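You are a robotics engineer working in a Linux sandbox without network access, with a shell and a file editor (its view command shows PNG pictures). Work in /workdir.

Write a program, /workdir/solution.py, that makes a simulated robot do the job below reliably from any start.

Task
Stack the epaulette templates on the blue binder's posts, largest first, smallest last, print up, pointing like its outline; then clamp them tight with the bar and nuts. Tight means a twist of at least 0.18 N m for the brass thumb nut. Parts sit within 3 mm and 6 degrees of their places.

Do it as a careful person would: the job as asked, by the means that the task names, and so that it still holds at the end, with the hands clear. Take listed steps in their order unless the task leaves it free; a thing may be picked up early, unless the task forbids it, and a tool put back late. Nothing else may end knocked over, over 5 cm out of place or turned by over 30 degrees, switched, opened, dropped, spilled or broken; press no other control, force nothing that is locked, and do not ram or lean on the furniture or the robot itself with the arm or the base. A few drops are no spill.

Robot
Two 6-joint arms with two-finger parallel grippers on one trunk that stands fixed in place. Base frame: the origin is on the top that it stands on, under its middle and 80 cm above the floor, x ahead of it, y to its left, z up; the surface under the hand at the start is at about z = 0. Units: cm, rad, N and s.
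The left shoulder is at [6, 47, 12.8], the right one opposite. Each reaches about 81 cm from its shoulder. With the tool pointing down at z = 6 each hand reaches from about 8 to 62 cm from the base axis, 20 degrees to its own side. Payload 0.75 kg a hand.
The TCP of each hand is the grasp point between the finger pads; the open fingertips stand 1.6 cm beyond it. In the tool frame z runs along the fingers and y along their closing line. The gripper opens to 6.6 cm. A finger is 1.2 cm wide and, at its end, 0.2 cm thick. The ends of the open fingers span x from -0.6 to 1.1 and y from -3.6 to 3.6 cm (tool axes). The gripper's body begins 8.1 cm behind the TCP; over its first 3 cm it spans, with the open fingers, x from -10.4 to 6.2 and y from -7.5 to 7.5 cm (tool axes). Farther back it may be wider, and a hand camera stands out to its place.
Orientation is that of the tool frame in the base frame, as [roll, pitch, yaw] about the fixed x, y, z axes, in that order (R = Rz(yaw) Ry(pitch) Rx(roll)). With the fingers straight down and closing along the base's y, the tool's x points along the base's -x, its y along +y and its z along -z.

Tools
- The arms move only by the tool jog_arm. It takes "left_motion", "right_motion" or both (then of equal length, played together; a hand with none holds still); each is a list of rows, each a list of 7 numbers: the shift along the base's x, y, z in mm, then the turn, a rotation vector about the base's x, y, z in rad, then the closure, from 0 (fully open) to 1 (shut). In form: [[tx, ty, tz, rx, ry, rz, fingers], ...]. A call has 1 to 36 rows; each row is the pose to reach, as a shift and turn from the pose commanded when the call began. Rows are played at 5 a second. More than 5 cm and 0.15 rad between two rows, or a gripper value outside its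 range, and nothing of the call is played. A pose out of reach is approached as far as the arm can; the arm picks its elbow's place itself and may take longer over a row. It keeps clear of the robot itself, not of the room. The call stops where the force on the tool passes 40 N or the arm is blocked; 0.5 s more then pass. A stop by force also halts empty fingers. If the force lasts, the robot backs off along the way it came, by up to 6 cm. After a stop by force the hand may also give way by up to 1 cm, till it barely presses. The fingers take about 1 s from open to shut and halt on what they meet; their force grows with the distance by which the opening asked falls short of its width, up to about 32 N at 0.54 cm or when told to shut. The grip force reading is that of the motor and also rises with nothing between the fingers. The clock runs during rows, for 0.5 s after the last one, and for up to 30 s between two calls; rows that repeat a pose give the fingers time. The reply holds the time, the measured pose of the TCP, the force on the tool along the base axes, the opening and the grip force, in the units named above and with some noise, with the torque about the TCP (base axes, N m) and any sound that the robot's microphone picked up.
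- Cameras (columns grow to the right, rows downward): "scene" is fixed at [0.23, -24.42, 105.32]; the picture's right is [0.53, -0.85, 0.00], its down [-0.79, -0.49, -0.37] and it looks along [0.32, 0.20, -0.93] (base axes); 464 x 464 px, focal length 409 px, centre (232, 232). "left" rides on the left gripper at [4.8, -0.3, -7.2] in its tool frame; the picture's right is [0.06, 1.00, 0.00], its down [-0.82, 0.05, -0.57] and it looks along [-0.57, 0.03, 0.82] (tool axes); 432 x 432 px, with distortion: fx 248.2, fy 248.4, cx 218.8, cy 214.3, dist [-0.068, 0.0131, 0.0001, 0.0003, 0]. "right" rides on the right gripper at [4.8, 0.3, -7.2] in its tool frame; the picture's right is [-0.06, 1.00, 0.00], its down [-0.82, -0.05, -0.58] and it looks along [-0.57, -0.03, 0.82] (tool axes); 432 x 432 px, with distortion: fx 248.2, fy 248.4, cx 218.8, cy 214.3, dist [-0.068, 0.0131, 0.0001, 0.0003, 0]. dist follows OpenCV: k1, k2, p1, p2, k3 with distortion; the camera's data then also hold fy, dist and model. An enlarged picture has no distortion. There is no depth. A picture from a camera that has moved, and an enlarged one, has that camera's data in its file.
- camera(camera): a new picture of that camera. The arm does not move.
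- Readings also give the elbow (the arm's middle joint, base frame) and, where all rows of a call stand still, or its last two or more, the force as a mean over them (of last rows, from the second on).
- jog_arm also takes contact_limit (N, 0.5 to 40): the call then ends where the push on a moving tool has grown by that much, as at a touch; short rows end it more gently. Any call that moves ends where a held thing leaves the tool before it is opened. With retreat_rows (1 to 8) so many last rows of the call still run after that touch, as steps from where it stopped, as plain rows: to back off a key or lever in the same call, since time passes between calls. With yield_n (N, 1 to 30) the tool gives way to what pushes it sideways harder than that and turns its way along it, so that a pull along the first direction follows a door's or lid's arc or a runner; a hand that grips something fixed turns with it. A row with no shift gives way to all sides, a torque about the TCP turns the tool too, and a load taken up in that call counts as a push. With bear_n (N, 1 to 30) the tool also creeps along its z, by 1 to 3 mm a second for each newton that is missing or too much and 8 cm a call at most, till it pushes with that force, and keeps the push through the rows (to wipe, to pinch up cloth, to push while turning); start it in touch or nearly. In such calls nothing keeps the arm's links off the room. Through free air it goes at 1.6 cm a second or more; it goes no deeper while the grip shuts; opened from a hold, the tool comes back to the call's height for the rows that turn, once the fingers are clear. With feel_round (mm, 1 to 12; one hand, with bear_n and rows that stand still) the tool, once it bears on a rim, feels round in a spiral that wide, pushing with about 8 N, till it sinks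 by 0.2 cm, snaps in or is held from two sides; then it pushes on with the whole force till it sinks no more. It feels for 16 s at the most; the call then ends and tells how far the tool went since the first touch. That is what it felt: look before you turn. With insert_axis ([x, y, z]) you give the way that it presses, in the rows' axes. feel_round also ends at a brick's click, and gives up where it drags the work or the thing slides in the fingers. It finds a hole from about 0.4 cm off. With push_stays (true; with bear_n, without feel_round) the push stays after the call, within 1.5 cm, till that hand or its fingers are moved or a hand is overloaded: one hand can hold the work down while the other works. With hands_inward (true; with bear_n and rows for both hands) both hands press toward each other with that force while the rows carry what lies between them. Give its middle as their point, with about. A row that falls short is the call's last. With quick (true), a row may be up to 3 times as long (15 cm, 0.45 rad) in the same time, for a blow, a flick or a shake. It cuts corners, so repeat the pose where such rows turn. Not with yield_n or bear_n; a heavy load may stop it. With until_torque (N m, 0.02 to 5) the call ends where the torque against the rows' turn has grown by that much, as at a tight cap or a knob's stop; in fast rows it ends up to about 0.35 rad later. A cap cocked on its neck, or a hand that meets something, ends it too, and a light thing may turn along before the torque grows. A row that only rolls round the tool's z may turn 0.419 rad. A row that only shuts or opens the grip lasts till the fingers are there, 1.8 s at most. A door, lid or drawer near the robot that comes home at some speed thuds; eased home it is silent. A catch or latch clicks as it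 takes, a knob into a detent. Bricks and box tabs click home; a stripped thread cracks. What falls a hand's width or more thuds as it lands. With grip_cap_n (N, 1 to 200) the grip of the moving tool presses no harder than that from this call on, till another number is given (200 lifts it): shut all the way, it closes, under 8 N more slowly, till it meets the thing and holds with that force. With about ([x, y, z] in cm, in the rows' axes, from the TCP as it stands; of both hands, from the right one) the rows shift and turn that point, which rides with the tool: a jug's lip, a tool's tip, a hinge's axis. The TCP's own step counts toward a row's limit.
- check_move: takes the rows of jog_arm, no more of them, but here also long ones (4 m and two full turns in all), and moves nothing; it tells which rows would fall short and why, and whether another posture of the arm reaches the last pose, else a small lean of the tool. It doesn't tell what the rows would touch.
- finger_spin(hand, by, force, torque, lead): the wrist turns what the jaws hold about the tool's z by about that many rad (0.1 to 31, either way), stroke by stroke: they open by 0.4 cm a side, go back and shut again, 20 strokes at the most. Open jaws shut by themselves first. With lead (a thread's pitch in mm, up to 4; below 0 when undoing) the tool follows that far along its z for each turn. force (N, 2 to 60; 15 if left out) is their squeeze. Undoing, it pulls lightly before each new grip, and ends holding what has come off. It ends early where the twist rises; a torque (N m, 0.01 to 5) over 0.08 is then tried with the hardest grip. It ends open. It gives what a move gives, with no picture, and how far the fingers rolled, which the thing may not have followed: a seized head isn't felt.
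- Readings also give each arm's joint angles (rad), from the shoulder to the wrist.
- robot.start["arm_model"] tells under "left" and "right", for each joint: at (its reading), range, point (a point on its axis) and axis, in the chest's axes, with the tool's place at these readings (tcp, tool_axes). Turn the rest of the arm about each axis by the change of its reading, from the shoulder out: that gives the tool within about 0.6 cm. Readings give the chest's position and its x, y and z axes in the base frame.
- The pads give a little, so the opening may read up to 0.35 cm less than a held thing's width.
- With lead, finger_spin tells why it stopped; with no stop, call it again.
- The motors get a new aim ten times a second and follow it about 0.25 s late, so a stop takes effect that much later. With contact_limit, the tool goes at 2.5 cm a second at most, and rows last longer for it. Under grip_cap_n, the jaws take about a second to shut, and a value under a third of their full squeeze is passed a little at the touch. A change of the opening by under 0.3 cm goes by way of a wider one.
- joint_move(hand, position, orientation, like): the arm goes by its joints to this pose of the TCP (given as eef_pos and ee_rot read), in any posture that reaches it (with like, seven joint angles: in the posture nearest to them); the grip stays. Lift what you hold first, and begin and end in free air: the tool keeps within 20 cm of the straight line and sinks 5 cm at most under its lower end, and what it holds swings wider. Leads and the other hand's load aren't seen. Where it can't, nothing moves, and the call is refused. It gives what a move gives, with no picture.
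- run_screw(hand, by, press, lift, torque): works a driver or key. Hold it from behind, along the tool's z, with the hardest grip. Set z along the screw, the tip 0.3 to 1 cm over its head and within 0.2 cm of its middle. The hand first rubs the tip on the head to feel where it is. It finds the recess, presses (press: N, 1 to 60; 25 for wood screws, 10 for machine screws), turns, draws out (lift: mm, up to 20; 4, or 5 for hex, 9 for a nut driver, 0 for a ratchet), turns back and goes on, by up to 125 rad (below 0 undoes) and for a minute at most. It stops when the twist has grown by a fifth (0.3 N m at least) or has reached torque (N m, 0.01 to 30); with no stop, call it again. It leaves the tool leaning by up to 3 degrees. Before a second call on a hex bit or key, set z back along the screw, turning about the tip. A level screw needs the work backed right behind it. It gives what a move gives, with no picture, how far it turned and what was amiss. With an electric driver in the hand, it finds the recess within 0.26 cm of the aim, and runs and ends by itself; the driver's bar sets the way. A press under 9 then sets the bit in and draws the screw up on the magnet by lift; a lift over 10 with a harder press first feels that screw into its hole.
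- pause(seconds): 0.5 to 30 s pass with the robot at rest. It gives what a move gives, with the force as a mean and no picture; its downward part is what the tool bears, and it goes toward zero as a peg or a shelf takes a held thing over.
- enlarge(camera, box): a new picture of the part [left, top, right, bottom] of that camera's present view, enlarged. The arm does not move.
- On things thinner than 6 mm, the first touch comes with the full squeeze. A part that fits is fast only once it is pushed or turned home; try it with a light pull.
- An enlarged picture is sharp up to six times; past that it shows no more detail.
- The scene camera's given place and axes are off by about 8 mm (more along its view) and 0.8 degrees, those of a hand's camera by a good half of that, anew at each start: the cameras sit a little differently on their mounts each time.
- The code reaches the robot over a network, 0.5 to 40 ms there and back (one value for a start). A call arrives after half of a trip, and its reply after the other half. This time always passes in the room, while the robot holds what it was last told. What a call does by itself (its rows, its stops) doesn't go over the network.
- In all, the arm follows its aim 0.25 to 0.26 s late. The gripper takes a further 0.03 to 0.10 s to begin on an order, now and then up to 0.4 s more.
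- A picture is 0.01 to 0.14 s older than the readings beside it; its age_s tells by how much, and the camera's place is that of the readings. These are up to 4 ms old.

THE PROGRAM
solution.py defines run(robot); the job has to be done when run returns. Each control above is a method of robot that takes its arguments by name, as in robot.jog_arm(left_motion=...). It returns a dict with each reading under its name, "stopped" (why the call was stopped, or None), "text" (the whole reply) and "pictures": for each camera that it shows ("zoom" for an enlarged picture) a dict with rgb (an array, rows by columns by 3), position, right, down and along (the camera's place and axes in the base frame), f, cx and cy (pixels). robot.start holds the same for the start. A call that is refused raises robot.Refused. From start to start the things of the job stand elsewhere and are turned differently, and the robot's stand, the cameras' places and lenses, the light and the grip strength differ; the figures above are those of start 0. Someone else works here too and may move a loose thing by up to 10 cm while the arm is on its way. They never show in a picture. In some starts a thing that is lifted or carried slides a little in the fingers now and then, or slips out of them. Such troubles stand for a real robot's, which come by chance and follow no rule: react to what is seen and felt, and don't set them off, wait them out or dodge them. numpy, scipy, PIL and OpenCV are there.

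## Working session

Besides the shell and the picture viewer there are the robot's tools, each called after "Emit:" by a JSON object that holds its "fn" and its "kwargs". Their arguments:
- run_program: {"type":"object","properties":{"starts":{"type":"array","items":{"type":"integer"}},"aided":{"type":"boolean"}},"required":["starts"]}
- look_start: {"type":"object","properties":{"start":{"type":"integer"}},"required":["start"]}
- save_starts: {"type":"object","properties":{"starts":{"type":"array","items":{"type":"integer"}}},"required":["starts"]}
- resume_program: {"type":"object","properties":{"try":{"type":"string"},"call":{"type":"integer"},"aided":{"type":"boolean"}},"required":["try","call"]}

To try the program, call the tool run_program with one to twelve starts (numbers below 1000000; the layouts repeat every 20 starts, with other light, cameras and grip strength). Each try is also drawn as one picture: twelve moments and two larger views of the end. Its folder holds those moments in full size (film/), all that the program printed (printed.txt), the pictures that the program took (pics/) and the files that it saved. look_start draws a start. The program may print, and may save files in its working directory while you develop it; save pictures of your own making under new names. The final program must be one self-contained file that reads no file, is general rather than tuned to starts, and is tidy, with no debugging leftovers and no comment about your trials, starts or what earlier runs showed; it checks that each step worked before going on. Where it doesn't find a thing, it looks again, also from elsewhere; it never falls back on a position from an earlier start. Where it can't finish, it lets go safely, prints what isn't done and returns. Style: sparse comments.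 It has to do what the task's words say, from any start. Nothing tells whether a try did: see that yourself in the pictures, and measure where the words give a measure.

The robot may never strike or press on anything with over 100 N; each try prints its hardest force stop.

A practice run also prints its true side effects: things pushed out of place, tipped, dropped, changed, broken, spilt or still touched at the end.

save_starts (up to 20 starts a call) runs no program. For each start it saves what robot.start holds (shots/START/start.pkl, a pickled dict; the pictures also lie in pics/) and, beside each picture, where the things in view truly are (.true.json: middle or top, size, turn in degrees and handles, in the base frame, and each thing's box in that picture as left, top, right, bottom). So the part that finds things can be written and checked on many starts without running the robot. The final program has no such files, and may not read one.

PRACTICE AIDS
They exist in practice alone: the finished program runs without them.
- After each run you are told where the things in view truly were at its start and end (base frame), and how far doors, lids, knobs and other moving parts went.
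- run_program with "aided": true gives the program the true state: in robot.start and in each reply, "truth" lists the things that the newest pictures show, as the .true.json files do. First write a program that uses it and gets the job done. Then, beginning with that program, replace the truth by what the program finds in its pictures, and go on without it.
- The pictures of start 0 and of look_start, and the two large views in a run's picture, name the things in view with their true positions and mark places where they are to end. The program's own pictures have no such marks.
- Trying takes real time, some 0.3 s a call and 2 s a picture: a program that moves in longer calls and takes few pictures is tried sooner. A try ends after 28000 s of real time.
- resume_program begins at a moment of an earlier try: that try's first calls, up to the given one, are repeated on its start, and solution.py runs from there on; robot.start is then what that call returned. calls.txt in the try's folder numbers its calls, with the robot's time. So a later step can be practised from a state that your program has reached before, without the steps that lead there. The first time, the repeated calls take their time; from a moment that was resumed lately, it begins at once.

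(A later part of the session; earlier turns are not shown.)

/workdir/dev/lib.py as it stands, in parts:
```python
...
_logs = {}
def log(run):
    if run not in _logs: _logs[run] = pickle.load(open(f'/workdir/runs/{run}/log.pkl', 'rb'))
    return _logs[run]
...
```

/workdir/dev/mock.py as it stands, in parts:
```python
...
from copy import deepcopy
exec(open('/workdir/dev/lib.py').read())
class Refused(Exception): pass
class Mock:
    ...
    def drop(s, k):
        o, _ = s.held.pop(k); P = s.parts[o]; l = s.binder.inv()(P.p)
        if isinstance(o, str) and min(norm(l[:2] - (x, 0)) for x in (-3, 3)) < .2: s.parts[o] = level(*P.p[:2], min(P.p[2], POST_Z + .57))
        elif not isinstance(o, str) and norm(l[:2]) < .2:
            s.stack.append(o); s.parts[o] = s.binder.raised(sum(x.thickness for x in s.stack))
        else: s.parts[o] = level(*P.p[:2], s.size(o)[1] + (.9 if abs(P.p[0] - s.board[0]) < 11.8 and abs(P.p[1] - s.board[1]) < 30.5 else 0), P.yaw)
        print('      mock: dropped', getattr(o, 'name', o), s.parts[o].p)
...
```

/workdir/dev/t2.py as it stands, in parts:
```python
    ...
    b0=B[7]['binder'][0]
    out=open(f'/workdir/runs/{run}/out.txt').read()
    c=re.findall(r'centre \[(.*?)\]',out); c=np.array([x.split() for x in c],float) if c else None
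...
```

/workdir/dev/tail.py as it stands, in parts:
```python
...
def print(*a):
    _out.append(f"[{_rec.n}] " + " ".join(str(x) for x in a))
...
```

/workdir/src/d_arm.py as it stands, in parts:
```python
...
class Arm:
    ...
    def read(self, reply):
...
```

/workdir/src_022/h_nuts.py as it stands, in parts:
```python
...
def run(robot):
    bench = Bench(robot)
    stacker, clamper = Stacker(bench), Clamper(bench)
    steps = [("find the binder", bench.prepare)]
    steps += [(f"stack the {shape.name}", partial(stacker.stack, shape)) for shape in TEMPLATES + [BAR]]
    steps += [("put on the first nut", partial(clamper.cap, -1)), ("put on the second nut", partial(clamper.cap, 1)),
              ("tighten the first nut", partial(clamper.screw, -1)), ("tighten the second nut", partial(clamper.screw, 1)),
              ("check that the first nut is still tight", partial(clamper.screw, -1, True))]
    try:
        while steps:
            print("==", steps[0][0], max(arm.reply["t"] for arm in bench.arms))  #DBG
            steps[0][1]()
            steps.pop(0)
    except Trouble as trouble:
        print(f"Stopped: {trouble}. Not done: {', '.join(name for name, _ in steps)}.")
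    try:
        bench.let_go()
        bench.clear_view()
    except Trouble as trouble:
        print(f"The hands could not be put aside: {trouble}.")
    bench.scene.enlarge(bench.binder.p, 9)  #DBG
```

Emit:
{"fn": "run_program", "kwargs": {"starts": [45,59,60,61,62,63,64,66,72,74,78,69], "aided": true}}

```text
start 45: the program ran to its end; ended at 881 s after 629 calls; force stops 0; side effects: none; picture: runs/024_start45/film.png
truly, at the start (base frame, cm): epaulette template middle [31.5, 30.8, 1.9], turned -90.0 degrees; epaulette template middle [23.5, -12.8, 1.9], turned -90.0 degrees; epaulette template middle [39.5, -12.8, 1.9], turned -90.0 degrees; epaulette template middle [23.5, 30.8, 1.9], turned -90.0 degrees; epaulette template middle [39.5, 30.8, 1.9], turned -90.0 degrees; epaulette template middle [31.5, -12.8, 1.9], turned -90.0 degrees; clamp bar middle [24.0, 9.0, 2.1], turned -90.0 degrees; brass thumb nut middle [37.4, 22.0, 1.6], turned 12.0 degrees; brass thumb nut middle [26.6, -0.1, 1.6], turned -31.0 degrees; template binder middle [34.5, 9.0, 3.9], turned -90.0 degrees; template board middle [31.5, 9.0, 0.9], turned -90.0 degrees; rubber stamp middle [43.0, 46.0, 3.9], turned 115.0 degrees; iron pattern weight middle [24.0, 45.0, 2.4], turned 90.0 degrees; iron pattern weight middle [31.5, 49.5, 2.4], turned 90.0 degrees; pen pot middle [25.0, 59.0, 4.9], turned 90.0 degrees; eraser middle [55.0, 45.0, 0.6], turned 140.0 degrees
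truly, at the end (base frame, cm): epaulette template middle [34.5, 9.1, 2.3], turned -91.0 degrees; epaulette template middle [34.5, 9.0, 2.7], turned -91.0 degrees; epaulette template middle [34.5, 9.0, 3.1], turned -91.0 degrees; epaulette template middle [34.5, 9.1, 3.5], turned -90.0 degrees; epaulette template middle [34.5, 9.1, 3.9], turned -90.0 degrees; epaulette template middle [34.6, 9.0, 4.2], turned -90.0 degrees; clamp bar middle [34.5, 9.0, 4.8], turned -90.0 degrees; brass thumb nut middle [37.4, 22.0, 1.6], turned 13.0 degrees; brass thumb nut middle [31.3, 7.1, 3.4], turned -35.0 degrees; iron pattern weight middle [31.5, 49.5, 2.4], turned 90.0 degrees; iron pattern weight middle [24.0, 45.0, 2.4], turned 90.0 degrees; blank pattern card middle [31.2, -41.5, 0.1], turned 90.0 degrees; eraser middle [55.0, 45.0, 0.6], turned 140.0 degrees; waist tab pattern middle [54.5, -42.2, 0.3], turned 90.0 degrees; pocket facing pattern middle [54.2, -42.1, 0.2], turned 90.0 degrees; pocket flap pattern middle [56.0, -37.9, 0.4], turned 90.0 degrees

start 59: the program ran to its end; ended at 1099 s after 764 calls; force stops 0; side effects: none; picture: runs/024_start59/film.png
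truly, at the start (base frame, cm): epaulette template middle [31.5, 30.8, 1.9], turned -90.0 degrees; epaulette template middle [23.5, -12.8, 1.9], turned -90.0 degrees; epaulette template middle [39.5, -12.8, 1.9], turned -90.0 degrees; epaulette template middle [23.5, 30.8, 1.9], turned -90.0 degrees; epaulette template middle [39.5, 30.8, 1.9], turned -90.0 degrees; epaulette template middle [31.5, -12.8, 1.9], turned -90.0 degrees; clamp bar middle [24.0, 9.0, 2.1], turned -90.0 degrees; brass thumb nut middle [50.1, 22.2, 0.7], turned -104.0 degrees; brass thumb nut middle [21.5, -1.0, 1.6], turned 124.0 degrees; blank pattern card middle [31.2, -41.5, 0.1], turned 90.0 degrees; cuff tab pattern middle [53.5, -42.9, 0.1], turned 90.0 degrees; waist tab pattern middle [54.5, -42.2, 0.3], turned 90.0 degrees; pocket facing pattern middle [54.2, -42.1, 0.2], turned 90.0 degrees; pocket flap pattern middle [56.0, -37.9, 0.4], turned 90.0 degrees; foil wrapped pen middle [60.9, -51.2, 0.5], turned 172.0 degrees; amber ballpoint pen middle [60.6, -52.2, 0.4], turned 173.0 degrees
truly, at the end (base frame, cm): epaulette template middle [34.5, 8.9, 2.3], turned -90.0 degrees; epaulette template middle [34.5, 9.0, 2.7], turned -91.0 degrees; epaulette template middle [34.6, 8.9, 3.1], turned -90.0 degrees; epaulette template middle [34.5, 9.0, 3.5], turned -91.0 degrees; epaulette template middle [34.5, 8.9, 3.9], turned -91.0 degrees; epaulette template middle [34.5, 8.9, 4.2], turned -90.0 degrees; clamp bar middle [34.5, 9.0, 4.8], turned -90.0 degrees; brass thumb nut middle [49.9, 9.6, 0.7], turned -45.0 degrees; brass thumb nut middle [34.5, 12.0, 6.7], turned 148.0 degrees; pen pot middle [25.0, 59.0, 4.9], turned 90.0 degrees; iron pattern weight middle [31.5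, 49.5, 2.4], turned 90.0 degrees; iron pattern weight middle [24.0, 45.0, 2.4], turned 90.0 degrees; rubber stamp middle [43.0, 46.0, 3.9], turned 115.0 degrees; blank pattern card middle [31.2, -41.5, 0.1], turned 90.0 degrees; ink pad middle [42.0, 57.5, 0.8], turned 90.0 degrees; cuff tab pattern middle [53.5, -42.9, 0.1], turned 90.0 degrees

start 60: the program ran to its end; ended at 919 s after 697 calls; force stops 0; side effects: none; picture: runs/024_start60/film.png
truly, at the start (base frame, cm): epaulette template middle [26.5, 35.8, 1.9], turned -90.0 degrees; epaulette template middle [18.5, -7.8, 1.9], turned -90.0 degrees; epaulette template middle [34.5, -7.8, 1.9], turned -90.0 degrees; epaulette template middle [18.5, 35.8, 1.9], turned -90.0 degrees; epaulette template middle [34.5, 35.8, 1.9], turned -90.0 degrees; epaulette template middle [26.5, -7.8, 1.9], turned -90.0 degrees; clamp bar middle [19.0, 14.0, 2.1], turned -90.0 degrees; brass thumb nut middle [45.3, 23.6, 0.7], turned -75.0 degrees; brass thumb nut middle [20.5, 2.4, 1.6], turned -94.0 degrees; cuff tab pattern middle [48.5, -37.9, 0.1], turned 90.0 degrees; waist tab pattern middle [49.5, -37.2, 0.3], turned 90.0 degrees; pocket facing pattern middle [49.2, -37.1, 0.2], turned 90.0 degrees; foil wrapped pen middle [55.9, -46.2, 0.5], turned 172.0 degrees; amber ballpoint pen middle [55.6, -47.2, 0.4], turned 173.0 degrees; blank pattern card middle [26.2, -36.5, 0.1], turned 90.0 degrees; pocket flap pattern middle [51.0, -32.9, 0.4], turned 90.0 degrees
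truly, at the end (base frame, cm): epaulette template middle [29.6, 14.0, 2.3], turned -89.0 degrees; epaulette template middle [29.5, 14.0, 2.7], turned -89.0 degrees; epaulette template middle [29.5, 13.9, 3.1], turned -90.0 degrees; epaulette template middle [29.6, 13.9, 3.5], turned -90.0 degrees; epaulette template middle [29.5, 14.0, 3.9], turned -90.0 degrees; epaulette template middle [29.5, 14.0, 4.2], turned -90.0 degrees; clamp bar middle [29.6, 13.9, 4.8], turned -90.0 degrees; brass thumb nut middle [44.8, 22.7, 1.4], turned -20.0 degrees; brass thumb nut middle [29.5, 17.0, 6.7], turned -83.0 degrees; rubber stamp middle [38.0, 51.0, 3.9], turned 115.0 degrees; iron pattern weight middle [26.5, 54.5, 2.4], turned 90.0 degrees; pen pot middle [20.0, 64.0, 4.9], turned 90.0 degrees; iron pattern weight middle [19.0, 50.0, 2.4], turned 90.0 degrees; ink pad middle [37.0, 62.5, 0.8], turned 90.0 degrees; blank pattern card middle [26.2, -36.5, 0.1], turned 90.0 degrees; eraser middle [50.0, 50.0, 0.6], turned 140.0 degrees

start 61: the program ran to its end; ended at 1205 s after 819 calls; force stops 0; side effects: none; picture: runs/024_start61/film.png
truly, at the start (base frame, cm): epaulette template middle [31.5, 25.8, 1.9], turned -90.0 degrees; epaulette template middle [23.5, -17.8, 1.9], turned -90.0 degrees; epaulette template middle [39.5, -17.8, 1.9], turned -90.0 degrees; epaulette template middle [23.5, 25.8, 1.9], turned -90.0 degrees; epaulette template middle [39.5, 25.8, 1.9], turned -90.0 degrees; epaulette template middle [31.5, -17.8, 1.9], turned -90.0 degrees; clamp bar middle [24.0, 4.0, 2.1], turned -90.0 degrees; brass thumb nut middle [52.6, 11.5, 0.7], turned -157.0 degrees; brass thumb nut middle [20.2, -8.3, 1.6], turned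 -89.0 degrees; template binder middle [34.5, 4.0, 3.9], turned -90.0 degrees; rubber stamp middle [43.0, 41.0, 3.9], turned 115.0 degrees; template board middle [31.5, 4.0, 0.9], turned -90.0 degrees; iron pattern weight middle [31.5, 44.5, 2.4], turned 90.0 degrees; eraser middle [55.0, 40.0, 0.6], turned 140.0 degrees; iron pattern weight middle [24.0, 40.0, 2.4], turned 90.0 degrees; pencil middle [60.0, 28.0, 0.4], turned 158.0 degrees
truly, at the end (base frame, cm): epaulette template middle [34.5, 4.0, 2.3], turned -89.0 degrees; epaulette template middle [34.5, 4.0, 2.7], turned -90.0 degrees; epaulette template middle [34.5, 4.0, 3.1], turned -89.0 degrees; epaulette template middle [34.5, 4.0, 3.5], turned -89.0 degrees; epaulette template middle [34.5, 4.0, 3.9], turned -89.0 degrees; epaulette template middle [34.5, 4.0, 4.2], turned -89.0 degrees; clamp bar middle [34.4, 4.0, 4.8], turned -89.0 degrees; brass thumb nut middle [52.6, 11.5, 0.7], turned -157.0 degrees; brass thumb nut middle [27.9, 3.5, 1.6], turned -105.0 degrees; pen pot middle [25.0, 54.0, 4.9], turned 90.0 degrees; iron pattern weight middle [31.5, 44.5, 2.4], turned 90.0 degrees; blank pattern card middle [31.2, -46.5, 0.1], turned 90.0 degrees; iron pattern weight middle [24.0, 40.0, 2.4], turned 90.0 degrees; rubber stamp middle [43.0, 41.0, 3.9], turned 115.0 degrees; ink pad middle [42.0, 52.5, 0.8], turned 90.0 degrees; cuff tab pattern middle [53.5, -47.9, 0.1], turned 90.0 degrees

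start 62: the program ran to its end; ended at 1047 s after 753 calls; force stops 0; side effects: none; picture: runs/024_start62/film.png
truly, at the start (base frame, cm): epaulette template middle [31.5, 30.8, 1.9], turned -90.0 degrees; epaulette template middle [23.5, -12.8, 1.9], turned -90.0 degrees; epaulette template middle [39.5, -12.8, 1.9], turned -90.0 degrees; epaulette template middle [23.5, 30.8, 1.9], turned -90.0 degrees; epaulette template middle [39.5, 30.8, 1.9], turned -90.0 degrees; epaulette template middle [31.5, -12.8, 1.9], turned -90.0 degrees; clamp bar middle [24.0, 9.0, 2.1], turned -90.0 degrees; brass thumb nut middle [48.9, 31.3, 0.7], turned 29.0 degrees; brass thumb nut middle [30.5, 19.9, 1.6], turned 88.0 degrees; blank pattern card middle [31.2, -41.5, 0.1], turned 90.0 degrees; cuff tab pattern middle [53.5, -42.9, 0.1], turned 90.0 degrees; waist tab pattern middle [54.5, -42.2, 0.3], turned 90.0 degrees; pocket facing pattern middle [54.2, -42.1, 0.2], turned 90.0 degrees; pocket flap pattern middle [56.0, -37.9, 0.4], turned 90.0 degrees; foil wrapped pen middle [60.9, -51.2, 0.5], turned 172.0 degrees; amber ballpoint pen middle [60.6, -52.2, 0.4], turned 173.0 degrees
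truly, at the end (base frame, cm): epaulette template middle [34.6, 9.1, 2.3], turned -89.0 degrees; epaulette template middle [34.5, 9.1, 2.7], turned -90.0 degrees; epaulette template middle [34.5, 9.0, 3.1], turned -90.0 degrees; epaulette template middle [34.5, 9.0, 3.5], turned -90.0 degrees; epaulette template middle [34.7, 9.0, 3.9], turned -90.0 degrees; epaulette template middle [34.5, 9.1, 4.2], turned -90.0 degrees; clamp bar middle [34.6, 9.1, 4.8], turned -90.0 degrees; brass thumb nut middle [34.6, 12.1, 6.7], turned 5.0 degrees; brass thumb nut middle [24.4, 27.2, 2.3], turned 115.0 degrees; pen pot middle [25.0, 59.0, 4.9], turned 90.0 degrees; iron pattern weight middle [31.5, 49.5, 2.4], turned 90.0 degrees; iron pattern weight middle [24.0, 45.0, 2.4], turned 90.0 degrees; rubber stamp middle [43.0, 46.0, 3.9], turned 115.0 degrees; blank pattern card middle [31.2, -41.5, 0.1], turned 90.0 degrees; ink pad middle [42.0, 57.5, 0.8], turned 90.0 degrees; eraser middle [55.0, 45.0, 0.6], turned 140.0 degrees

start 63: the program ran to its end; ended at 1136 s after 1024 calls; force stops 0; side effects: none; picture: runs/024_start63/film.png
truly, at the start (base frame, cm): epaulette template middle [26.5, 35.8, 1.9], turned -90.0 degrees; epaulette template middle [18.5, -7.8, 1.9], turned -90.0 degrees; epaulette template middle [34.5, -7.8, 1.9], turned -90.0 degrees; epaulette template middle [18.5, 35.8, 1.9], turned -90.0 degrees; epaulette template middle [34.5, 35.8, 1.9], turned -90.0 degrees; epaulette template middle [26.5, -7.8, 1.9], turned -90.0 degrees; clamp bar middle [19.0, 14.0, 2.1], turned -90.0 degrees; brass thumb nut middle [38.2, 20.6, 1.6], turned -124.0 degrees; brass thumb nut middle [15.9, 23.8, 1.6], turned 61.0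 degrees; template binder middle [29.5, 14.0, 3.9], turned -90.0 degrees; template board middle [26.5, 14.0, 0.9], turned -90.0 degrees; rubber stamp middle [38.0, 51.0, 3.9], turned 115.0 degrees; iron pattern weight middle [19.0, 50.0, 2.4], turned 90.0 degrees; iron pattern weight middle [26.5, 54.5, 2.4], turned 90.0 degrees; tape measure middle [52.4, -19.7, 0.8], its own corners [[57.9, -45.5, 1.2], [45.6, 16.6, 1.6], [45.6, 16.5, 0.0], [57.8, -44.4, 0.0]], 50% lying open; pencil middle [55.0, 38.0, 0.4], turned 158.0 degrees
truly, at the end (base frame, cm): epaulette template middle [29.4, 14.0, 2.3], turned -90.0 degrees; epaulette template middle [29.4, 14.0, 2.7], turned -90.0 degrees; epaulette template middle [29.5, 14.0, 3.1], turned -90.0 degrees; epaulette template middle [17.8, 36.5, 1.9], turned -104.0 degrees; epaulette template middle [29.4, 14.1, 3.5], turned -90.0 degrees; epaulette template middle [29.5, 14.0, 3.9], turned -90.0 degrees; clamp bar middle [29.4, 14.1, 4.5], turned -90.0 degrees; brass thumb nut middle [29.5, 11.1, 6.7], turned -168.0 degrees; brass thumb nut middle [29.5, 17.1, 6.7], turned 72.0 degrees; iron pattern weight middle [26.5, 54.5, 2.4], turned 90.0 degrees; iron pattern weight middle [19.0, 50.0, 2.4], turned 90.0 degrees; pen pot middle [20.0, 64.0, 4.9], turned 90.0 degrees; blank pattern card middle [26.3, -36.5, 0.1], turned 90.0 degrees; curved wooden ruler middle [48.0, -62.0, 0.4], turned 90.0 degrees; cuff tab pattern middle [48.5, -37.9, 0.1], turned 90.0 degrees; waist tab pattern middle [49.6, -37.2, 0.3], turned 90.0 degrees

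start 64: the program ran to its end; ended at 1007 s after 704 calls; force stops 0; side effects: none; picture: runs/024_start64/film.png
truly, at the start (base frame, cm): epaulette template middle [26.5, 25.8, 1.9], turned -90.0 degrees; epaulette template middle [18.5, -17.8, 1.9], turned -90.0 degrees; epaulette template middle [34.5, -17.8, 1.9], turned -90.0 degrees; epaulette template middle [18.5, 25.8, 1.9], turned -90.0 degrees; epaulette template middle [34.5, 25.8, 1.9], turned -90.0 degrees; epaulette template middle [26.5, -17.8, 1.9], turned -90.0 degrees; clamp bar middle [19.0, 4.0, 2.1], turned -90.0 degrees; brass thumb nut middle [37.0, 2.2, 1.6], turned -125.0 degrees; brass thumb nut middle [15.7, -6.2, 1.6], turned -72.0 degrees; waist tab pattern middle [49.5, -47.2, 0.3], turned 90.0 degrees; pocket facing pattern middle [49.2, -47.1, 0.2], turned 90.0 degrees; cuff tab pattern middle [48.5, -47.9, 0.1], turned 90.0 degrees; pocket flap pattern middle [51.0, -42.9, 0.4], turned 90.0 degrees; blank pattern card middle [26.2, -46.5, 0.1], turned 90.0 degrees; template binder middle [29.5, 4.0, 3.9], turned -90.0 degrees; foil wrapped pen middle [55.9, -56.2, 0.5], turned 172.0 degrees
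truly, at the end (base frame, cm): epaulette template middle [29.5, 4.0, 2.3], turned -91.0 degrees; epaulette template middle [29.5, 3.9, 2.7], turned -90.0 degrees; epaulette template middle [29.6, 4.0, 3.1], turned -90.0 degrees; epaulette template middle [29.4, 3.9, 3.5], turned -90.0 degrees; epaulette template middle [29.4, 4.1, 3.9], turned -90.0 degrees; epaulette template middle [29.5, 3.9, 4.2], turned -90.0 degrees; clamp bar middle [29.5, 4.1, 4.8], turned -90.0 degrees; brass thumb nut middle [29.5, 1.0, 6.7], turned -142.0 degrees; brass thumb nut middle [29.5, 7.0, 6.7], turned -52.0 degrees; pen pot middle [20.0, 54.0, 4.9], turned 90.0 degrees; iron pattern weight middle [26.5, 44.5, 2.4], turned 90.0 degrees; ink pad middle [37.0, 52.5, 0.8], turned 90.0 degrees; blank pattern card middle [26.2, -46.5, 0.1], turned 90.0 degrees; rubber stamp middle [38.0, 41.0, 3.9], turned 115.0 degrees; iron pattern weight middle [19.0, 40.0, 2.4], turned 90.0 degrees; cuff tab pattern middle [48.5, -47.9, 0.1], turned 90.0 degrees

start 66: the program ran to its end; ended at 928 s after 688 calls; force stops 0; side effects: none; picture: runs/024_start66/film.png
truly, at the start (base frame, cm): epaulette template middle [31.5, 30.8, 1.9], turned -90.0 degrees; epaulette template middle [23.5, -12.8, 1.9], turned -90.0 degrees; epaulette template middle [39.5, -12.8, 1.9], turned -90.0 degrees; epaulette template middle [23.5, 30.8, 1.9], turned -90.0 degrees; epaulette template middle [39.5, 30.8, 1.9], turned -90.0 degrees; epaulette template middle [31.5, -12.8, 1.9], turned -90.0 degrees; clamp bar middle [24.0, 9.0, 2.1], turned -90.0 degrees; brass thumb nut middle [47.9, 21.5, 0.7], turned 171.0 degrees; brass thumb nut middle [41.6, 16.5, 1.6], turned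 73.0 degrees; template binder middle [34.5, 9.0, 3.9], turned -90.0 degrees; template board middle [31.5, 9.0, 0.9], turned -90.0 degrees; iron pattern weight middle [24.0, 45.0, 2.4], turned 90.0 degrees; rubber stamp middle [43.0, 46.0, 3.9], turned 115.0 degrees; iron pattern weight middle [31.5, 49.5, 2.4], turned 90.0 degrees; pen pot middle [25.0, 59.0, 4.9], turned 90.0 degrees; eraser middle [55.0, 45.0, 0.6], turned 140.0 degrees
truly, at the end (base frame, cm): epaulette template middle [34.5, 9.1, 2.3], turned -90.0 degrees; epaulette template middle [34.5, 9.1, 2.7], turned -89.0 degrees; epaulette template middle [34.5, 9.1, 3.1], turned -89.0 degrees; epaulette template middle [34.4, 9.2, 3.5], turned -90.0 degrees; epaulette template middle [34.5, 9.1, 3.9], turned -90.0 degrees; epaulette template middle [34.4, 9.1, 4.2], turned -90.0 degrees; clamp bar middle [34.4, 9.2, 4.8], turned -90.0 degrees; brass thumb nut middle [34.5, 6.1, 6.7], turned 145.0 degrees; brass thumb nut middle [34.5, 12.1, 6.7], turned 77.0 degrees; pen pot middle [25.0, 59.0, 4.9], turned 90.0 degrees; iron pattern weight middle [31.5, 49.5, 2.4], turned 90.0 degrees; iron pattern weight middle [24.0, 45.0, 2.4], turned 90.0 degrees; rubber stamp middle [43.0, 46.0, 3.9], turned 115.0 degrees; blank pattern card middle [31.2, -41.5, 0.1], turned 90.0 degrees; ink pad middle [42.0, 57.5, 0.8], turned 90.0 degrees; waist tab pattern middle [54.5, -42.2, 0.3], turned 90.0 degrees

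start 72: the program ran to its end; ended at 1196 s after 780 calls; force stops 0; side effects: none; picture: runs/024_start72/film.png
truly, at the start (base frame, cm): epaulette template middle [31.5, 20.8, 1.9], turned -90.0 degrees; epaulette template middle [23.5, -22.8, 1.9], turned -90.0 degrees; epaulette template middle [39.5, -22.8, 1.9], turned -90.0 degrees; epaulette template middle [23.5, 20.8, 1.9], turned -90.0 degrees; epaulette template middle [39.5, 20.8, 1.9], turned -90.0 degrees; epaulette template middle [31.5, -22.8, 1.9], turned -90.0 degrees; clamp bar middle [24.0, -1.0, 2.1], turned -90.0 degrees; brass thumb nut middle [26.2, 8.0, 1.6], turned 159.0 degrees; brass thumb nut middle [21.1, -9.2, 1.6], turned -40.0 degrees; template binder middle [34.5, -1.0, 3.9], turned -90.0 degrees; template board middle [31.5, -1.0, 0.9], turned -90.0 degrees; iron pattern weight middle [24.0, 35.0, 2.4], turned 90.0 degrees; rubber stamp middle [43.0, 36.0, 3.9], turned 115.0 degrees; iron pattern weight middle [31.5, 39.5, 2.4], turned 90.0 degrees; pen pot middle [25.0, 49.0, 4.9], turned 90.0 degrees; eraser middle [55.0, 35.0, 0.6], turned 140.0 degrees
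truly, at the end (base frame, cm): epaulette template middle [34.5, -0.9, 2.3], turned -91.0 degrees; epaulette template middle [27.5, -19.3, 1.9], turned -99.0 degrees; epaulette template middle [34.6, -0.9, 2.7], turned -90.0 degrees; epaulette template middle [34.6, -1.0, 3.1], turned -90.0 degrees; epaulette template middle [34.6, -0.9, 3.5], turned -90.0 degrees; epaulette template middle [30.1, -21.5, 1.7], turned -93.0 degrees; clamp bar middle [34.5, -1.0, 4.1], turned -91.0 degrees; brass thumb nut middle [34.5, 2.0, 6.7], turned 167.0 degrees; brass thumb nut middle [34.5, -4.0, 6.7], turned -36.0 degrees; blank pattern card middle [31.2, -51.5, 0.1], turned 90.0 degrees; iron pattern weight middle [31.5, 39.5, 2.4], turned 90.0 degrees; ink pad middle [42.0, 47.5, 0.8], turned 90.0 degrees; iron pattern weight middle [24.0, 35.0, 2.4], turned 90.0 degrees; rubber stamp middle [43.0, 36.0, 3.9], turned 115.0 degrees; cuff tab pattern middle [53.5, -52.9, 0.1], turned 90.0 degrees; pocket facing pattern middle [54.2, -52.1, 0.2], turned 90.0 degrees

start 74: the program ran to its end; ended at 909 s after 659 calls; force stops 0; side effects: none; picture: runs/024_start74/film.png
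truly, at the start (base frame, cm): epaulette template middle [31.5, 35.8, 1.9], turned -90.0 degrees; epaulette template middle [23.5, -7.8, 1.9], turned -90.0 degrees; epaulette template middle [39.5, -7.8, 1.9], turned -90.0 degrees; epaulette template middle [23.5, 35.8, 1.9], turned -90.0 degrees; epaulette template middle [39.5, 35.8, 1.9], turned -90.0 degrees; epaulette template middle [31.5, -7.8, 1.9], turned -90.0 degrees; clamp bar middle [24.0, 14.0, 2.1], turned -90.0 degrees; brass thumb nut middle [26.1, 3.0, 1.6], turned -33.0 degrees; brass thumb nut middle [33.8, 0.7, 1.6], turned 77.0 degrees; blank pattern card middle [31.2, -36.5, 0.1], turned 90.0 degrees; cuff tab pattern middle [53.5, -37.9, 0.1], turned 90.0 degrees; waist tab pattern middle [54.5, -37.2, 0.3], turned 90.0 degrees; pocket facing pattern middle [54.2, -37.1, 0.2], turned 90.0 degrees; pocket flap pattern middle [56.0, -32.9, 0.4], turned 90.0 degrees; foil wrapped pen middle [60.9, -46.2, 0.5], turned 172.0 degrees; amber ballpoint pen middle [60.6, -47.2, 0.4], turned 173.0 degrees
truly, at the end (base frame, cm): epaulette template middle [34.6, 14.0, 2.3], turned -90.0 degrees; epaulette template middle [34.4, 14.0, 2.7], turned -89.0 degrees; epaulette template middle [34.5, 13.9, 3.1], turned -91.0 degrees; epaulette template middle [34.4, 14.0, 3.5], turned -90.0 degrees; epaulette template middle [34.5, 14.0, 3.9], turned -90.0 degrees; epaulette template middle [34.5, 13.9, 4.2], turned -89.0 degrees; clamp bar middle [34.5, 14.0, 4.8], turned -90.0 degrees; brass thumb nut middle [34.5, 17.0, 6.7], turned -10.0 degrees; brass thumb nut middle [34.5, 11.0, 6.7], turned 70.0 degrees; iron pattern weight middle [31.5, 54.5, 2.4], turned 90.0 degrees; iron pattern weight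 middle [24.0, 50.0, 2.4], turned 90.0 degrees; rubber stamp middle [43.0, 51.0, 3.9], turned 115.0 degrees; blank pattern card middle [31.2, -36.5, 0.1], turned 90.0 degrees; ink pad middle [42.0, 62.5, 0.8], turned 90.0 degrees; eraser middle [55.0, 50.0, 0.6], turned 140.0 degrees; cuff tab pattern middle [53.5, -37.9, 0.1], turned 90.0 degrees

start 78: the program ran to its end; ended at 1016 s after 696 calls; force stops 0; side effects: none; picture: runs/024_start78/film.png
truly, at the start (base frame, cm): epaulette template middle [31.5, 30.8, 1.9], turned -90.0 degrees; epaulette template middle [23.5, -12.8, 1.9], turned -90.0 degrees; epaulette template middle [39.5, -12.8, 1.9], turned -90.0 degrees; epaulette template middle [23.5, 30.8, 1.9], turned -90.0 degrees; epaulette template middle [39.5, 30.8, 1.9], turned -90.0 degrees; epaulette template middle [31.5, -12.8, 1.9], turned -90.0 degrees; clamp bar middle [24.0, 9.0, 2.1], turned -90.0 degrees; brass thumb nut middle [44.0, 16.4, 1.2], turned 118.0 degrees; brass thumb nut middle [25.6, -1.4, 1.6], turned -135.0 degrees; template binder middle [34.5, 9.0, 3.9], turned -90.0 degrees; template board middle [31.5, 9.0, 0.9], turned -90.0 degrees; iron pattern weight middle [24.0, 45.0, 2.4], turned 90.0 degrees; rubber stamp middle [43.0, 46.0, 3.9], turned 115.0 degrees; iron pattern weight middle [31.5, 49.5, 2.4], turned 90.0 degrees; tape measure middle [57.4, -24.7, 0.8], its own corners [[62.9, -50.5, 1.2], [50.6, 11.6, 1.6], [50.6, 11.5, 0.0], [62.8, -49.4, 0.0]], 50% lying open; pen pot middle [25.0, 59.0, 4.9], turned 90.0 degrees
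truly, at the end (base frame, cm): epaulette template middle [34.4, 9.1, 2.3], turned -90.0 degrees; epaulette template middle [34.5, 9.0, 2.7], turned -89.0 degrees; epaulette template middle [34.5, 9.0, 3.1], turned -89.0 degrees; epaulette template middle [34.5, 9.1, 3.5], turned -90.0 degrees; epaulette template middle [34.6, 9.0, 3.9], turned -90.0 degrees; epaulette template middle [34.5, 9.0, 4.2], turned -90.0 degrees; clamp bar middle [34.5, 9.0, 4.8], turned -90.0 degrees; brass thumb nut middle [39.9, 8.4, 1.6], turned 40.0 degrees; brass thumb nut middle [34.5, 12.0, 6.7], turned -104.0 degrees; pen pot middle [25.0, 59.0, 4.9], turned 90.0 degrees; iron pattern weight middle [31.5, 49.5, 2.4], turned 90.0 degrees; iron pattern weight middle [24.0, 45.0, 2.4], turned 90.0 degrees; rubber stamp middle [43.0, 46.0, 3.9], turned 115.0 degrees; blank pattern card middle [31.3, -41.5, 0.1], turned 90.0 degrees; ink pad middle [42.0, 57.5, 0.8], turned 90.0 degrees; cuff tab pattern middle [53.5, -42.9, 0.1], turned 90.0 degrees

start 69: the program ran to its end; ended at 993 s after 811 calls; force stops 0; side effects: none; picture: runs/024_start69/film.png
truly, at the start (base frame, cm): epaulette template middle [26.5, 35.8, 1.9], turned -90.0 degrees; epaulette template middle [18.5, -7.8, 1.9], turned -90.0 degrees; epaulette template middle [34.5, -7.8, 1.9], turned -90.0 degrees; epaulette template middle [18.5, 35.8, 1.9], turned -90.0 degrees; epaulette template middle [34.5, 35.8, 1.9], turned -90.0 degrees; epaulette template middle [26.5, -7.8, 1.9], turned -90.0 degrees; clamp bar middle [19.0, 14.0, 2.1], turned -90.0 degrees; brass thumb nut middle [36.4, 1.8, 1.6], turned -44.0 degrees; brass thumb nut middle [21.2, 3.1, 1.6], turned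 -54.0 degrees; cuff tab pattern middle [48.5, -37.9, 0.1], turned 90.0 degrees; waist tab pattern middle [49.5, -37.2, 0.3], turned 90.0 degrees; pocket facing pattern middle [49.2, -37.1, 0.2], turned 90.0 degrees; foil wrapped pen middle [55.9, -46.2, 0.5], turned 172.0 degrees; amber ballpoint pen middle [55.6, -47.2, 0.4], turned 173.0 degrees; blank pattern card middle [26.2, -36.5, 0.1], turned 90.0 degrees; pocket flap pattern middle [51.0, -32.9, 0.4], turned 90.0 degrees
truly, at the end (base frame, cm): epaulette template middle [29.5, 13.9, 2.3], turned -91.0 degrees; epaulette template middle [29.6, 14.0, 2.7], turned -90.0 degrees; epaulette template middle [34.3, 8.3, 2.1], turned -101.0 degrees; epaulette template middle [29.5, 14.0, 3.1], turned -89.0 degrees; epaulette template middle [29.5, 14.0, 3.5], turned -90.0 degrees; epaulette template middle [29.6, 13.9, 3.9], turned -91.0 degrees; clamp bar middle [29.5, 14.0, 4.5], turned -90.0 degrees; brass thumb nut middle [29.5, 10.9, 6.7], turned -78.0 degrees; brass thumb nut middle [29.5, 16.9, 6.7], turned -28.0 degrees; rubber stamp middle [38.0, 51.0, 3.9], turned 115.0 degrees; iron pattern weight middle [26.5, 54.5, 2.4], turned 90.0 degrees; iron pattern weight middle [19.0, 50.0, 2.4], turned 90.0 degrees; pen pot middle [20.0, 64.0, 4.9], turned 90.0 degrees; ink pad middle [37.0, 62.5, 0.8], turned 90.0 degrees; blank pattern card middle [26.2, -36.5, 0.1], turned 90.0 degrees; eraser middle [50.0, 50.0, 0.6], turned 140.0 degrees
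```

```bash
cd /workdir
cat > dev/drops.py <<'E'
# per deliberate drop: resting truth and what followed
import sys,os,re
exec(open('/workdir/dev/lib.py').read())
for d in sorted(glob.glob(f'/workdir/runs/{sys.argv[1]}_*')):
    run=os.path.basename(d); out=open(d+'/out.txt').read().split('\n'); L=log(run); print(run)
    steps=[i for i,l in enumerate(out) if '] ==' in l]+[len(out)]
    for a,b in zip(steps,steps[1:]):
        seg=out[a:b]; drops=[i for i,l in enumerate(seg) if 'DROP' in l]
        if not drops: continue
        after=seg[drops[0]+2:]
        s=[l for l in after if ' sight ' in l or '  nut ' in l][:1]
        tr=[l.split('TROUBLE')[-1].split('FAILED')[-1].strip()[:45]+('!!' if 'FAILED' in l or 'Stopped' in l else '') for l in after if 'TROUBLE' in l or 'FAILED' in l or 'Stopped' in l]
        from itertools import groupby
        tr=[f'{k} x{len(list(g))}' for k,g in groupby(tr)]
        print('  ',re.sub(r'\s+',' ',seg[0].split('==')[1].replace('stack the ','').replace('template ',''))[:14].ljust(14),re.sub(r'\s+',' ',s[0].replace('sight','').replace('template','')) if s else '-', 'grasps',sum('width' in l for l in after),tr or '')
    _logs.clear()
E
python3 dev/drops.py 024
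```

```text
024_start45
    3XL 44.6      [63] 3XL 1.00 0.90 [31.82 31.25 2.14] [-100.1 0.2] grasps 1 
    2XL 139.2     [125] 2XL 0.94 1.00 [27.87 -3.71 2.62] [-88.8 2. ] grasps 1 
    XL 229.3      [184] XL 1.00 1.00 [ 39.99 -13.21 1.99] [-96.5 0.6] grasps 1 
    L 322.1       [253] L 1.00 0.95 [28.77 20.44 1.8 ] [-92.4 7.1] grasps 2 
    M 423.1       [326] M 1.00 0.95 [37.16 20.83 2.99] [-87.5 8.2] grasps 1 
    S 501.2       [396] S 1.00 1.00 [ 34.25 -12.45 1.78] [-93.3 14.8] grasps 2 
    clamp bar 619 [483] clamp bar 0.99 1.00 [20.34 11.57 1.8 ] [-69.7 1.7] grasps 2 
    put on the fi [563] nut 0.62 1.00 [31.08 7.43 2.7 ] 45 grasps 0 ['the nut is not where it was x5', '[626] Stopped: a nut is not on its post. Not !! x1']
024_start59
    3XL 41.7      [63] 3XL 1.00 1.00 [32.27 24.8 2.12] [-89.9 0.3] grasps 1 
    2XL 151.8     [136] 2XL 1.00 1.00 [ 23.41 -12.12 2.04] [-79.2 0.6] grasps 1 
    XL 252.1      [205] XL 1.00 1.00 [38.51 -7.74 2.03] [-90.2 6.8] grasps 2 
    L 362.8       [294] L 1.00 1.00 [22.64 31.91 2.23] [-97. 0.2] grasps 1 
    M 445.7       [352] M 1.00 1.00 [40.02 30.18 2.07] [-102.5 0.3] grasps 1 
    S 514.0       [413] S 1.00 1.00 [ 32.55 -11.97 2.01] [-93.5 0.3] grasps 1 
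    clamp bar 624 [498] clamp bar 1.00 1.00 [26.77 8.46 1.72] [-90.1 0.5] grasps 3 ['the fingers missed the clamp bar x1']
    put on the fi [606] nut 0.84 1.00 [20.29 -0.78 2.3 ] 0 grasps 1 
    put on the se [675] nut 0.98 1.00 [50.01 10.15 1.4 ] 0 grasps 0 ['the nut is not where it was x4', '[761] Stopped: a nut is not on its post. Not !! x1']
024_start60
    3XL 41.1      [63] 3XL 0.98 1.00 [27.57 37.57 2.12] [-96.6 0.9] grasps 1 
    2XL 138.6     [124] 2XL 1.00 1.00 [20.72 -9.76 1.91] [-89.3 14.5] grasps 2 
    XL 242.8      [200] XL 1.00 1.00 [31.67 6.52 2.76] [-99.8 11.3] grasps 1 
    L 319.9       [279] L 1.00 1.00 [18.25 35.91 2.22] [-90.3 0.7] grasps 2 ['the left arm was stopped in row 4 (left hand) x1']
    M 430.1       [381] M 1.00 1.00 [34.65 36.56 2.19] [-91.8 0.5] grasps 1 
    S 501.9       [449] S 1.00 1.00 [28.66 -7.65 1.87] [-86.7 18.1] grasps 2 
    clamp bar 611 [525] clamp bar 1.00 1.00 [23.34 14.2 2.18] [-89.5 21.3] grasps 2 
    put on the fi [605] nut 0.94 1.00 [21.28 1.87 2.29] 0 grasps 1 
    put on the se - grasps 0 ['[696] Stopped: the thumb nut was not found. N!! x1']
024_start61
    3XL 44.7      [65] 3XL 0.99 0.95 [34.98 24.63 2.35] [-95.4 3.5] grasps 6 ['the template 3XL is not seen in the hand x2', 'the fingers missed the template 3XL x2']
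    2XL 446.5     [331] 2XL 1.00 1.00 [29.5 -3.53 2.05] [-90.5 19.9] grasps 2 
    XL 558.0      [407] XL 1.00 1.00 [ 37.99 -10.45 2.07] [-89.4 0.3] grasps 1 
    L 653.9       [473] L 0.97 1.00 [23.34 26.23 2.13] [-100.6 0.6] grasps 1 
    M 739.7       [531] M 0.97 1.00 [36.86 18.99 1.73] [-88.7 4.4] grasps 2 
    S 833.6       [610] S 1.00 1.00 [ 32.64 -19.91 2.02] [-77.7 0.2] grasps 1 
    clamp bar 921 [668] clamp bar 1.00 1.00 [26.44 4.27 1.7 ] [-89.3 0.5] grasps 2 
    put on the fi [753] nut 0.91 1.00 [27.87 3.86 2.29] 0 grasps 0 ['the nut is not where it was x5', '[816] Stopped: a nut is not on its post. Not !! x1']
024_start62
    3XL 41.4      [64] 2XL 1.00 1.00 [ 23.15 -13.02 2.05] [-91. 0.2] grasps 2 
    2XL 163.8     [147] XL 1.00 1.00 [ 39.17 -13. 2.2 ] [-90.9 0.4] grasps 2 
    XL 278.6      [228] XL 1.00 1.00 [ 38.91 -10.96 2.13] [-92.9 0.2] grasps 1 
    L 354.8       [284] M 1.00 1.00 [38.47 30.63 2.18] [-90.5 0.5] grasps 2 
    M 491.1       [380] M 1.00 1.00 [37.43 26.43 1.9 ] [-89.7 6.4] grasps 2 
    S 593.5       [471] S 0.99 1.00 [32.2 -3.45 2.41] [-90.3 4.2] grasps 1 
    clamp bar 710 [556] clamp bar 0.99 1.00 [19.81 7.59 1.82] [-82.2 1. ] grasps 3 ['the left arm was stopped in row 2 (left hand) x1']
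    put on the fi [658] nut 1.00 1.00 [48.54 31.09 1.4 ] 0 grasps 1 ['the nut is not where it was x1']
024_start63
    3XL 44.1      [63] 3XL 0.99 1.00 [28.11 23.92 2.3 ] [-95.2 7.9] grasps 2 
    2XL 152.1     [138] 2XL 1.00 1.00 [18.22 -7.5 2.08] [-89.1 0.4] grasps 1 
    XL 238.7      [203] XL 0.82 1.00 [18.94 35.93 1.18] [-90. 0.7] grasps 2 ['the template XL does not show its print x2', 'the template XL is not where it was x4']
    L 527.9       - grasps 0 ['the template L is out of reach x7', 'the template L is not on the posts!! x1']
    M 682.5       [699] M 0.99 1.00 [32.35 26.15 2.33] [-90.5 10. ] grasps 2 
    S 777.5       [778] S 0.94 1.00 [28.71 -8.1 1.64] [-100.8 5.9] grasps 2 
    clamp bar 893 [863] clamp bar 1.00 1.00 [23.02 14.72 1.7 ] [-93.1 0.3] grasps 2 
    put on the fi [939] nut 0.97 1.00 [16.02 23.36 2.3 ] 0 grasps 1 
    put on the se [986] nut 0.84 1.00 [39.83 20.8 2.16] 46 grasps 1 
024_start64
    3XL 43.5      [64] 3XL 1.00 1.00 [23.7 25.83 1.97] [-90.7 13.6] grasps 2 
    2XL 162.0     [140] 2XL 1.00 1.00 [25.45 -1.08 2.56] [-89.7 16.5] grasps 2 
    XL 273.1      [210] XL 0.99 1.00 [ 33.96 -20.36 1.96] [-90.6 7.1] grasps 2 
    L 371.8       [288] L 1.00 1.00 [20.95 29.85 1.96] [-93.8 13.1] grasps 3 ['the left arm was stopped in row 3 (left hand) x1']
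    M 522.1       [387] M 1.00 1.00 [33.83 25.25 2.19] [-91.8 0.3] grasps 1 
    S 603.5       [454] S 1.00 1.00 [ 26.86 -18.16 2.05] [-88.4 0.6] grasps 1 
    clamp bar 722 [543] clamp bar 1.00 1.00 [17.81 4.51 2.44] [-87.9 0.9] grasps 1 
    put on the fi [603] nut 0.97 1.00 [21.49 -0.57 2.3 ] 0 grasps 1 
    put on the se [655] nut 1.00 1.00 [36.83 2.44 2.29] 0 grasps 2 ['the left arm was stopped in row 2 (left hand) x1']
024_start66
    3XL 45.8      [61] 3XL 1.00 0.95 [30.12 28.43 2.15] [-85.7 0.5] grasps 1 
    2XL 156.7     [132] 2XL 0.99 1.00 [ 22.28 -11.81 2.02] [-76. 0.3] grasps 1 
    XL 278.9      [223] XL 1.00 1.00 [ 42.15 -12.69 1.62] [-95.9 19.1] grasps 2 
    L 388.9       [302] L 1.00 0.99 [23.59 28.97 2.17] [-77.1 0.5] grasps 1 
    M 470.7       [359] M 1.00 1.00 [38.83 26.93 1.94] [-90.1 5.5] grasps 2 
    S 569.7       [443] S 1.00 1.00 [ 34.79 -13.07 1.58] [-81.8 4.7] grasps 2 
    clamp bar 674 [521] clamp bar 1.00 1.00 [25.74 8.35 2.09] [-90.4 23.8] grasps 2 
    put on the se [649] nut 1.00 1.00 [48.09 21.4 1.41] 0 grasps 1 
024_start69
    3XL 41.5      [63] 3XL 0.99 1.00 [26.5 36.76 2.16] [-88.1 0.2] grasps 1 
    2XL 152.0     [126] 2XL 1.00 1.00 [19.05 -7.72 2.06] [-90.5 0.3] grasps 1 
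    XL 250.0      [200] XL 0.83 1.00 [18.46 35.86 1.11] [-89.4 0.9] grasps 0 ['the template XL does not show its print x2', 'the template XL is not where it was x3', 'the template XL does not show its print x1', 'the template XL is not where it was x1', 'the template XL is not on the posts!! x1']
    L 486.5       [480] L 1.00 1.00 [19.76 34.67 2.2 ] [-94. 0.5] grasps 1 
    M 565.7       [544] L 0.63 1.00 [33.04 8.8 2.4 ] [-106.5 2.9] grasps 1 
    S 654.6       [604] S 1.00 1.00 [25.86 -6.77 2.02] [-100. 0.3] grasps 1 
    clamp bar 732 [656] clamp bar 1.00 1.00 [21.09 12.77 2.2 ] [-88.2 26.9] grasps 2 
    put on the fi [735] nut 1.00 1.00 [20.42 3.9 2.29] 0 grasps 1 
    put on the se [785] nut 0.86 1.00 [40.05 3.69 2.16] 35 grasps 1 
024_start72
    3XL 45.2      [63] 3XL 1.00 1.00 [30.69 20.4 2.14] [-92. 0.2] grasps 1 
    2XL 142.9     [119] 2XL 0.87 1.00 [ 27.09 -21.33 2.29] [-98.4 3. ] grasps 7 ['the template 2XL is not seen in the hand x7', 'the template 2XL is not on the posts!! x1']
    XL 505.6      [353] XL 0.94 1.00 [ 41.18 -21.82 1.92] [-83.5 1. ] grasps 1 
    L 586.5       [413] L 0.98 1.00 [29.72 9.39 2.16] [-88.9 8.5] grasps 2 
    M 702.1       [491] M 1.00 1.00 [38.66 21.58 2.11] [-83.2 0.2] grasps 1 
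    clamp bar 928 [615] clamp bar 1.00 1.00 [24.25 0.5 2.46] [-81.3 0.4] grasps 2 ['the left arm was stopped in row 2 (left hand) x1']
    put on the fi [703] nut 0.95 1.00 [26.21 7.94 2.3 ] 0 grasps 1 
    put on the se [754] nut 0.75 1.00 [21.71 -7.66 2.3 ] 0 grasps 1 
024_start74
    3XL 41.3      [63] 3XL 0.99 0.97 [35.65 37.26 2.35] [-83.1 4.1] grasps 2 ['the template 3XL is not seen in the hand x1']
    2XL 197.4     [163] 2XL 1.00 1.00 [23.79 -7.62 2.09] [-73.7 0.2] grasps 1 
    XL 284.0      [222] XL 1.00 1.00 [40.58 -7.9 2.15] [-82.4 0.3] grasps 1 
    L 375.9       [291] L 1.00 1.00 [29.44 22.44 2.03] [-93. 20.2] grasps 2 
    M 484.1       [367] M 1.00 1.00 [38.47 35.13 2.08] [-90. 0.5] grasps 1 
    S 553.0       [427] S 0.96 1.00 [34.75 -7.7 1.57] [-88.2 11.7] grasps 2 
    clamp bar 661 [506] clamp bar 1.00 1.00 [27.12 14.13 1.69] [-88.7 0.4] grasps 2 
    put on the fi [582] nut 1.00 1.00 [34.17 0.79 2.3 ] 0 grasps 1 
    put on the se [634] nut 1.00 1.00 [35.1 1.34 2.29] 0 grasps 1 
024_start78
    3XL 44.7      [63] 3XL 0.95 1.00 [30.55 30.77 2.2 ] [-93.1 0.3] grasps 1 
    2XL 138.6     [122] 2XL 1.00 1.00 [29.25 1.24 2.12] [-92.1 21.2] grasps 2 
    XL 251.5      [199] XL 1.00 1.00 [ 39.6 -13.49 2.12] [-87.5 0.5] grasps 1 
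    L 337.6       [259] L 1.00 1.00 [23.83 32.11 2.29] [-93.1 0.4] grasps 1 
    M 422.5       [315] M 0.97 1.00 [37.91 24.47 1.84] [-90.7 4. ] grasps 2 
    S 512.1       [396] S 1.00 1.00 [32.51 -0.61 2.67] [-85.6 23.5] grasps 2 
    clamp bar 621 [473] clamp bar 1.00 1.00 [27.1 8.06 1.78] [-80.6 1.5] grasps 2 
    put on the fi [546] nut 0.77 1.00 [26.7 -2.11 1.4 ] 0 grasps 1 
    put on the se [609] nut 0.84 1.00 [39.69 8.32 2.29] 0 grasps 0 ['the nut is not where it was x5', '[692] Stopped: a nut is not on its post. Not !! x1']
```

```bash
cd /workdir && f() { grep -v "trim\|gap\|holes\|  down\|wiggle" runs/024_start$1/out.txt | awk -F'[][]' -v a=$2 -v b=$3 '$2>=a && $2<=b' | cut -c1-140; }; f 59 660 765; echo; f 61 745 790; echo; f 78 600 650; echo; f 62 690 760; echo; f 45 555 590
```

```text
[673]   noted thumb nut [49.88  9.76  2.3 ] 0 0 False
[675]   nut 0.98 1.00 [50.01 10.15  1.4 ] 0
[676]   plan left 0.15 0.3
[678]   near 0.56 1.00 [ 5.2  1.4 -0.   0.   0.   0. ]
[678] TROUBLE the nut is not where it was
[700]   noted thumb nut [49.95 10.34  1.4 ] 0 0 False
[702]   nut 0.89 1.00 [50.   10.14  1.4 ] 0
[703]   plan left 0.15 0.31
[705]   near 0.59 1.00 [-1.  -4.4 -0.   0.   0.  -0. ]
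[705] TROUBLE the nut is not where it was
[727]   noted thumb nut [49.95 10.31  1.4 ] 0 0 False
[729]   nut 0.98 1.00 [50.   10.14  1.4 ] 0
[730]   plan left 0.15 0.3
[732]   near 0.55 1.00 [ 0.2  0.4  0.1 -0.   0.  -0. ]
[732] TROUBLE the nut is not where it was
[755]   noted thumb nut [49.93 10.32  1.4 ] 0 0 False
[757]   nut 0.97 1.00 [50.   10.16  1.4 ] 0
[758]   plan left 0.15 0.31
[760]   near 0.56 1.00 [ 0.3  5.   0.   0.   0.  -0. ]
[760] TROUBLE the nut is not where it was
[761] Stopped: a nut is not on its post. Not done: put on the second nut, tighten the first nut, tighten the second nut, check that the firs

[746]   noted thumb nut [28.07  4.01  1.4 ] -0 0 False
[749]   noted thumb nut [52.64 11.52  2.3 ] -0 0 False
[753]   nut 0.91 1.00 [27.87  3.86  2.29] 0
[754]   plan left 0.0 0.08
[757]   near 0.52 1.00 [-0.4  0.3 -0.1  0.  -0.   0. ]
[757] TROUBLE the nut is not where it was
[761]   noted thumb nut [28.07  4.01  1.4 ] -0 0 False
[764]   noted thumb nut [52.64 11.52  2.3 ] -0 0 False
[768]   nut 0.95 1.00 [27.84  3.86  2.3 ] 0
[769]   plan left 0.0 0.08
[772]   near 0.52 1.00 [-0.1  0.2 -0.   0.  -0.   0. ]
[772] TROUBLE the nut is not where it was
[775]   noted thumb nut [28.07  4.01  1.4 ] -0 0 False
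[778]   noted thumb nut [52.64 11.52  2.3 ] -0 0 False
[782]   nut 0.88 1.00 [27.87  3.82  2.3 ] 0
[783]   plan left 0.0 0.08
[786]   near 0.53 1.00 [-0.2  0.5 -0.1  0.  -0.   0. ]
[786] TROUBLE the nut is not where it was
[789]   noted thumb nut [28.07  4.01  1.4 ] -0 0 False

[604]   noted thumb nut [39.65  8.55  1.4 ] -0 0 False
[609]   nut 0.84 1.00 [39.69  8.32  2.29] 0
[610]   plan left 0.0 0.1
[612]   near 0.50 1.00 [ 0.3  0.2 -0.   0.   0.   0. ]
[612] TROUBLE the nut is not where it was
[619]   noted thumb nut [39.65  8.55  1.4 ] -0 0 False
[624]   nut 0.81 1.00 [39.69  8.32  2.29] 0
[625]   plan left 0.0 0.1
[627]   near 0.53 1.00 [ 0.2  0.  -0.   0.  -0.   0. ]
[627] TROUBLE the nut is not where it was
[634]   noted thumb nut [39.65  8.56  1.4 ] -0 0 False
[635]   noted thumb nut [58.2  18.1   2.32] -5 40 False
[639]   nut 0.81 1.00 [39.67  8.33  2.29] 0
[640]   plan left 0.0 0.1
[642]   near 0.59 1.00 [-0.8  4.1 -0.  -0.  -0.   0. ]
[642] TROUBLE the nut is not where it was
[649]   noted thumb nut [39.65  8.56  1.4 ] -0 0 False

[691]   held 0.88 0.77 [0.4 2.7 0.1 0.  0.  0. ]
[697]   held 0.98 0.78 [ 0.3  0.7  0.  -0.   0.   0. ]
[697]   nut on post [-0.02  0.04 -0.87]
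[700]     on post 1.00 1.00 [-0.09 -0.03  0.09]
[700]   capped [-0.09 -0.03  0.69]
[700] == put on the second nut 935.7
[752] Stopped: the thumb nut was not found. Not done: put on the second nut, tighten the first nut, tighten the second nut, check that the f

[556]   noted thumb nut [37.49 22.12  2.3 ] 0 0 False
[556]   noted thumb nut [31.    7.2   2.27] -10 56 False
[563]   nut 0.62 1.00 [31.08  7.43  2.7 ] 45
[564]   plan left 0.55 0.92
[568]   near 0.41 1.00 [ 5.1 -0.1  2.5 -2.4  5.5 -1.9]
[568] TROUBLE the nut is not where it was
[571]   noted thumb nut [37.49 22.12  2.3 ] 0 0 False
[571]   noted thumb nut [31.    7.21  2.29] -1 57 False
[578]   nut 0.66 1.00 [31.02  7.4   2.31] 51
[579]   plan left 0.55 1.06
[583]   near 0.48 1.00 [-4.6 -0.  -1.   3.6 -2.9  4.1]
[583] TROUBLE the nut is not where it was
[586]   noted thumb nut [37.49 22.12  2.3 ] 0 0 False
[586]   noted thumb nut [31.    7.22  2.27] -8 57 False
```

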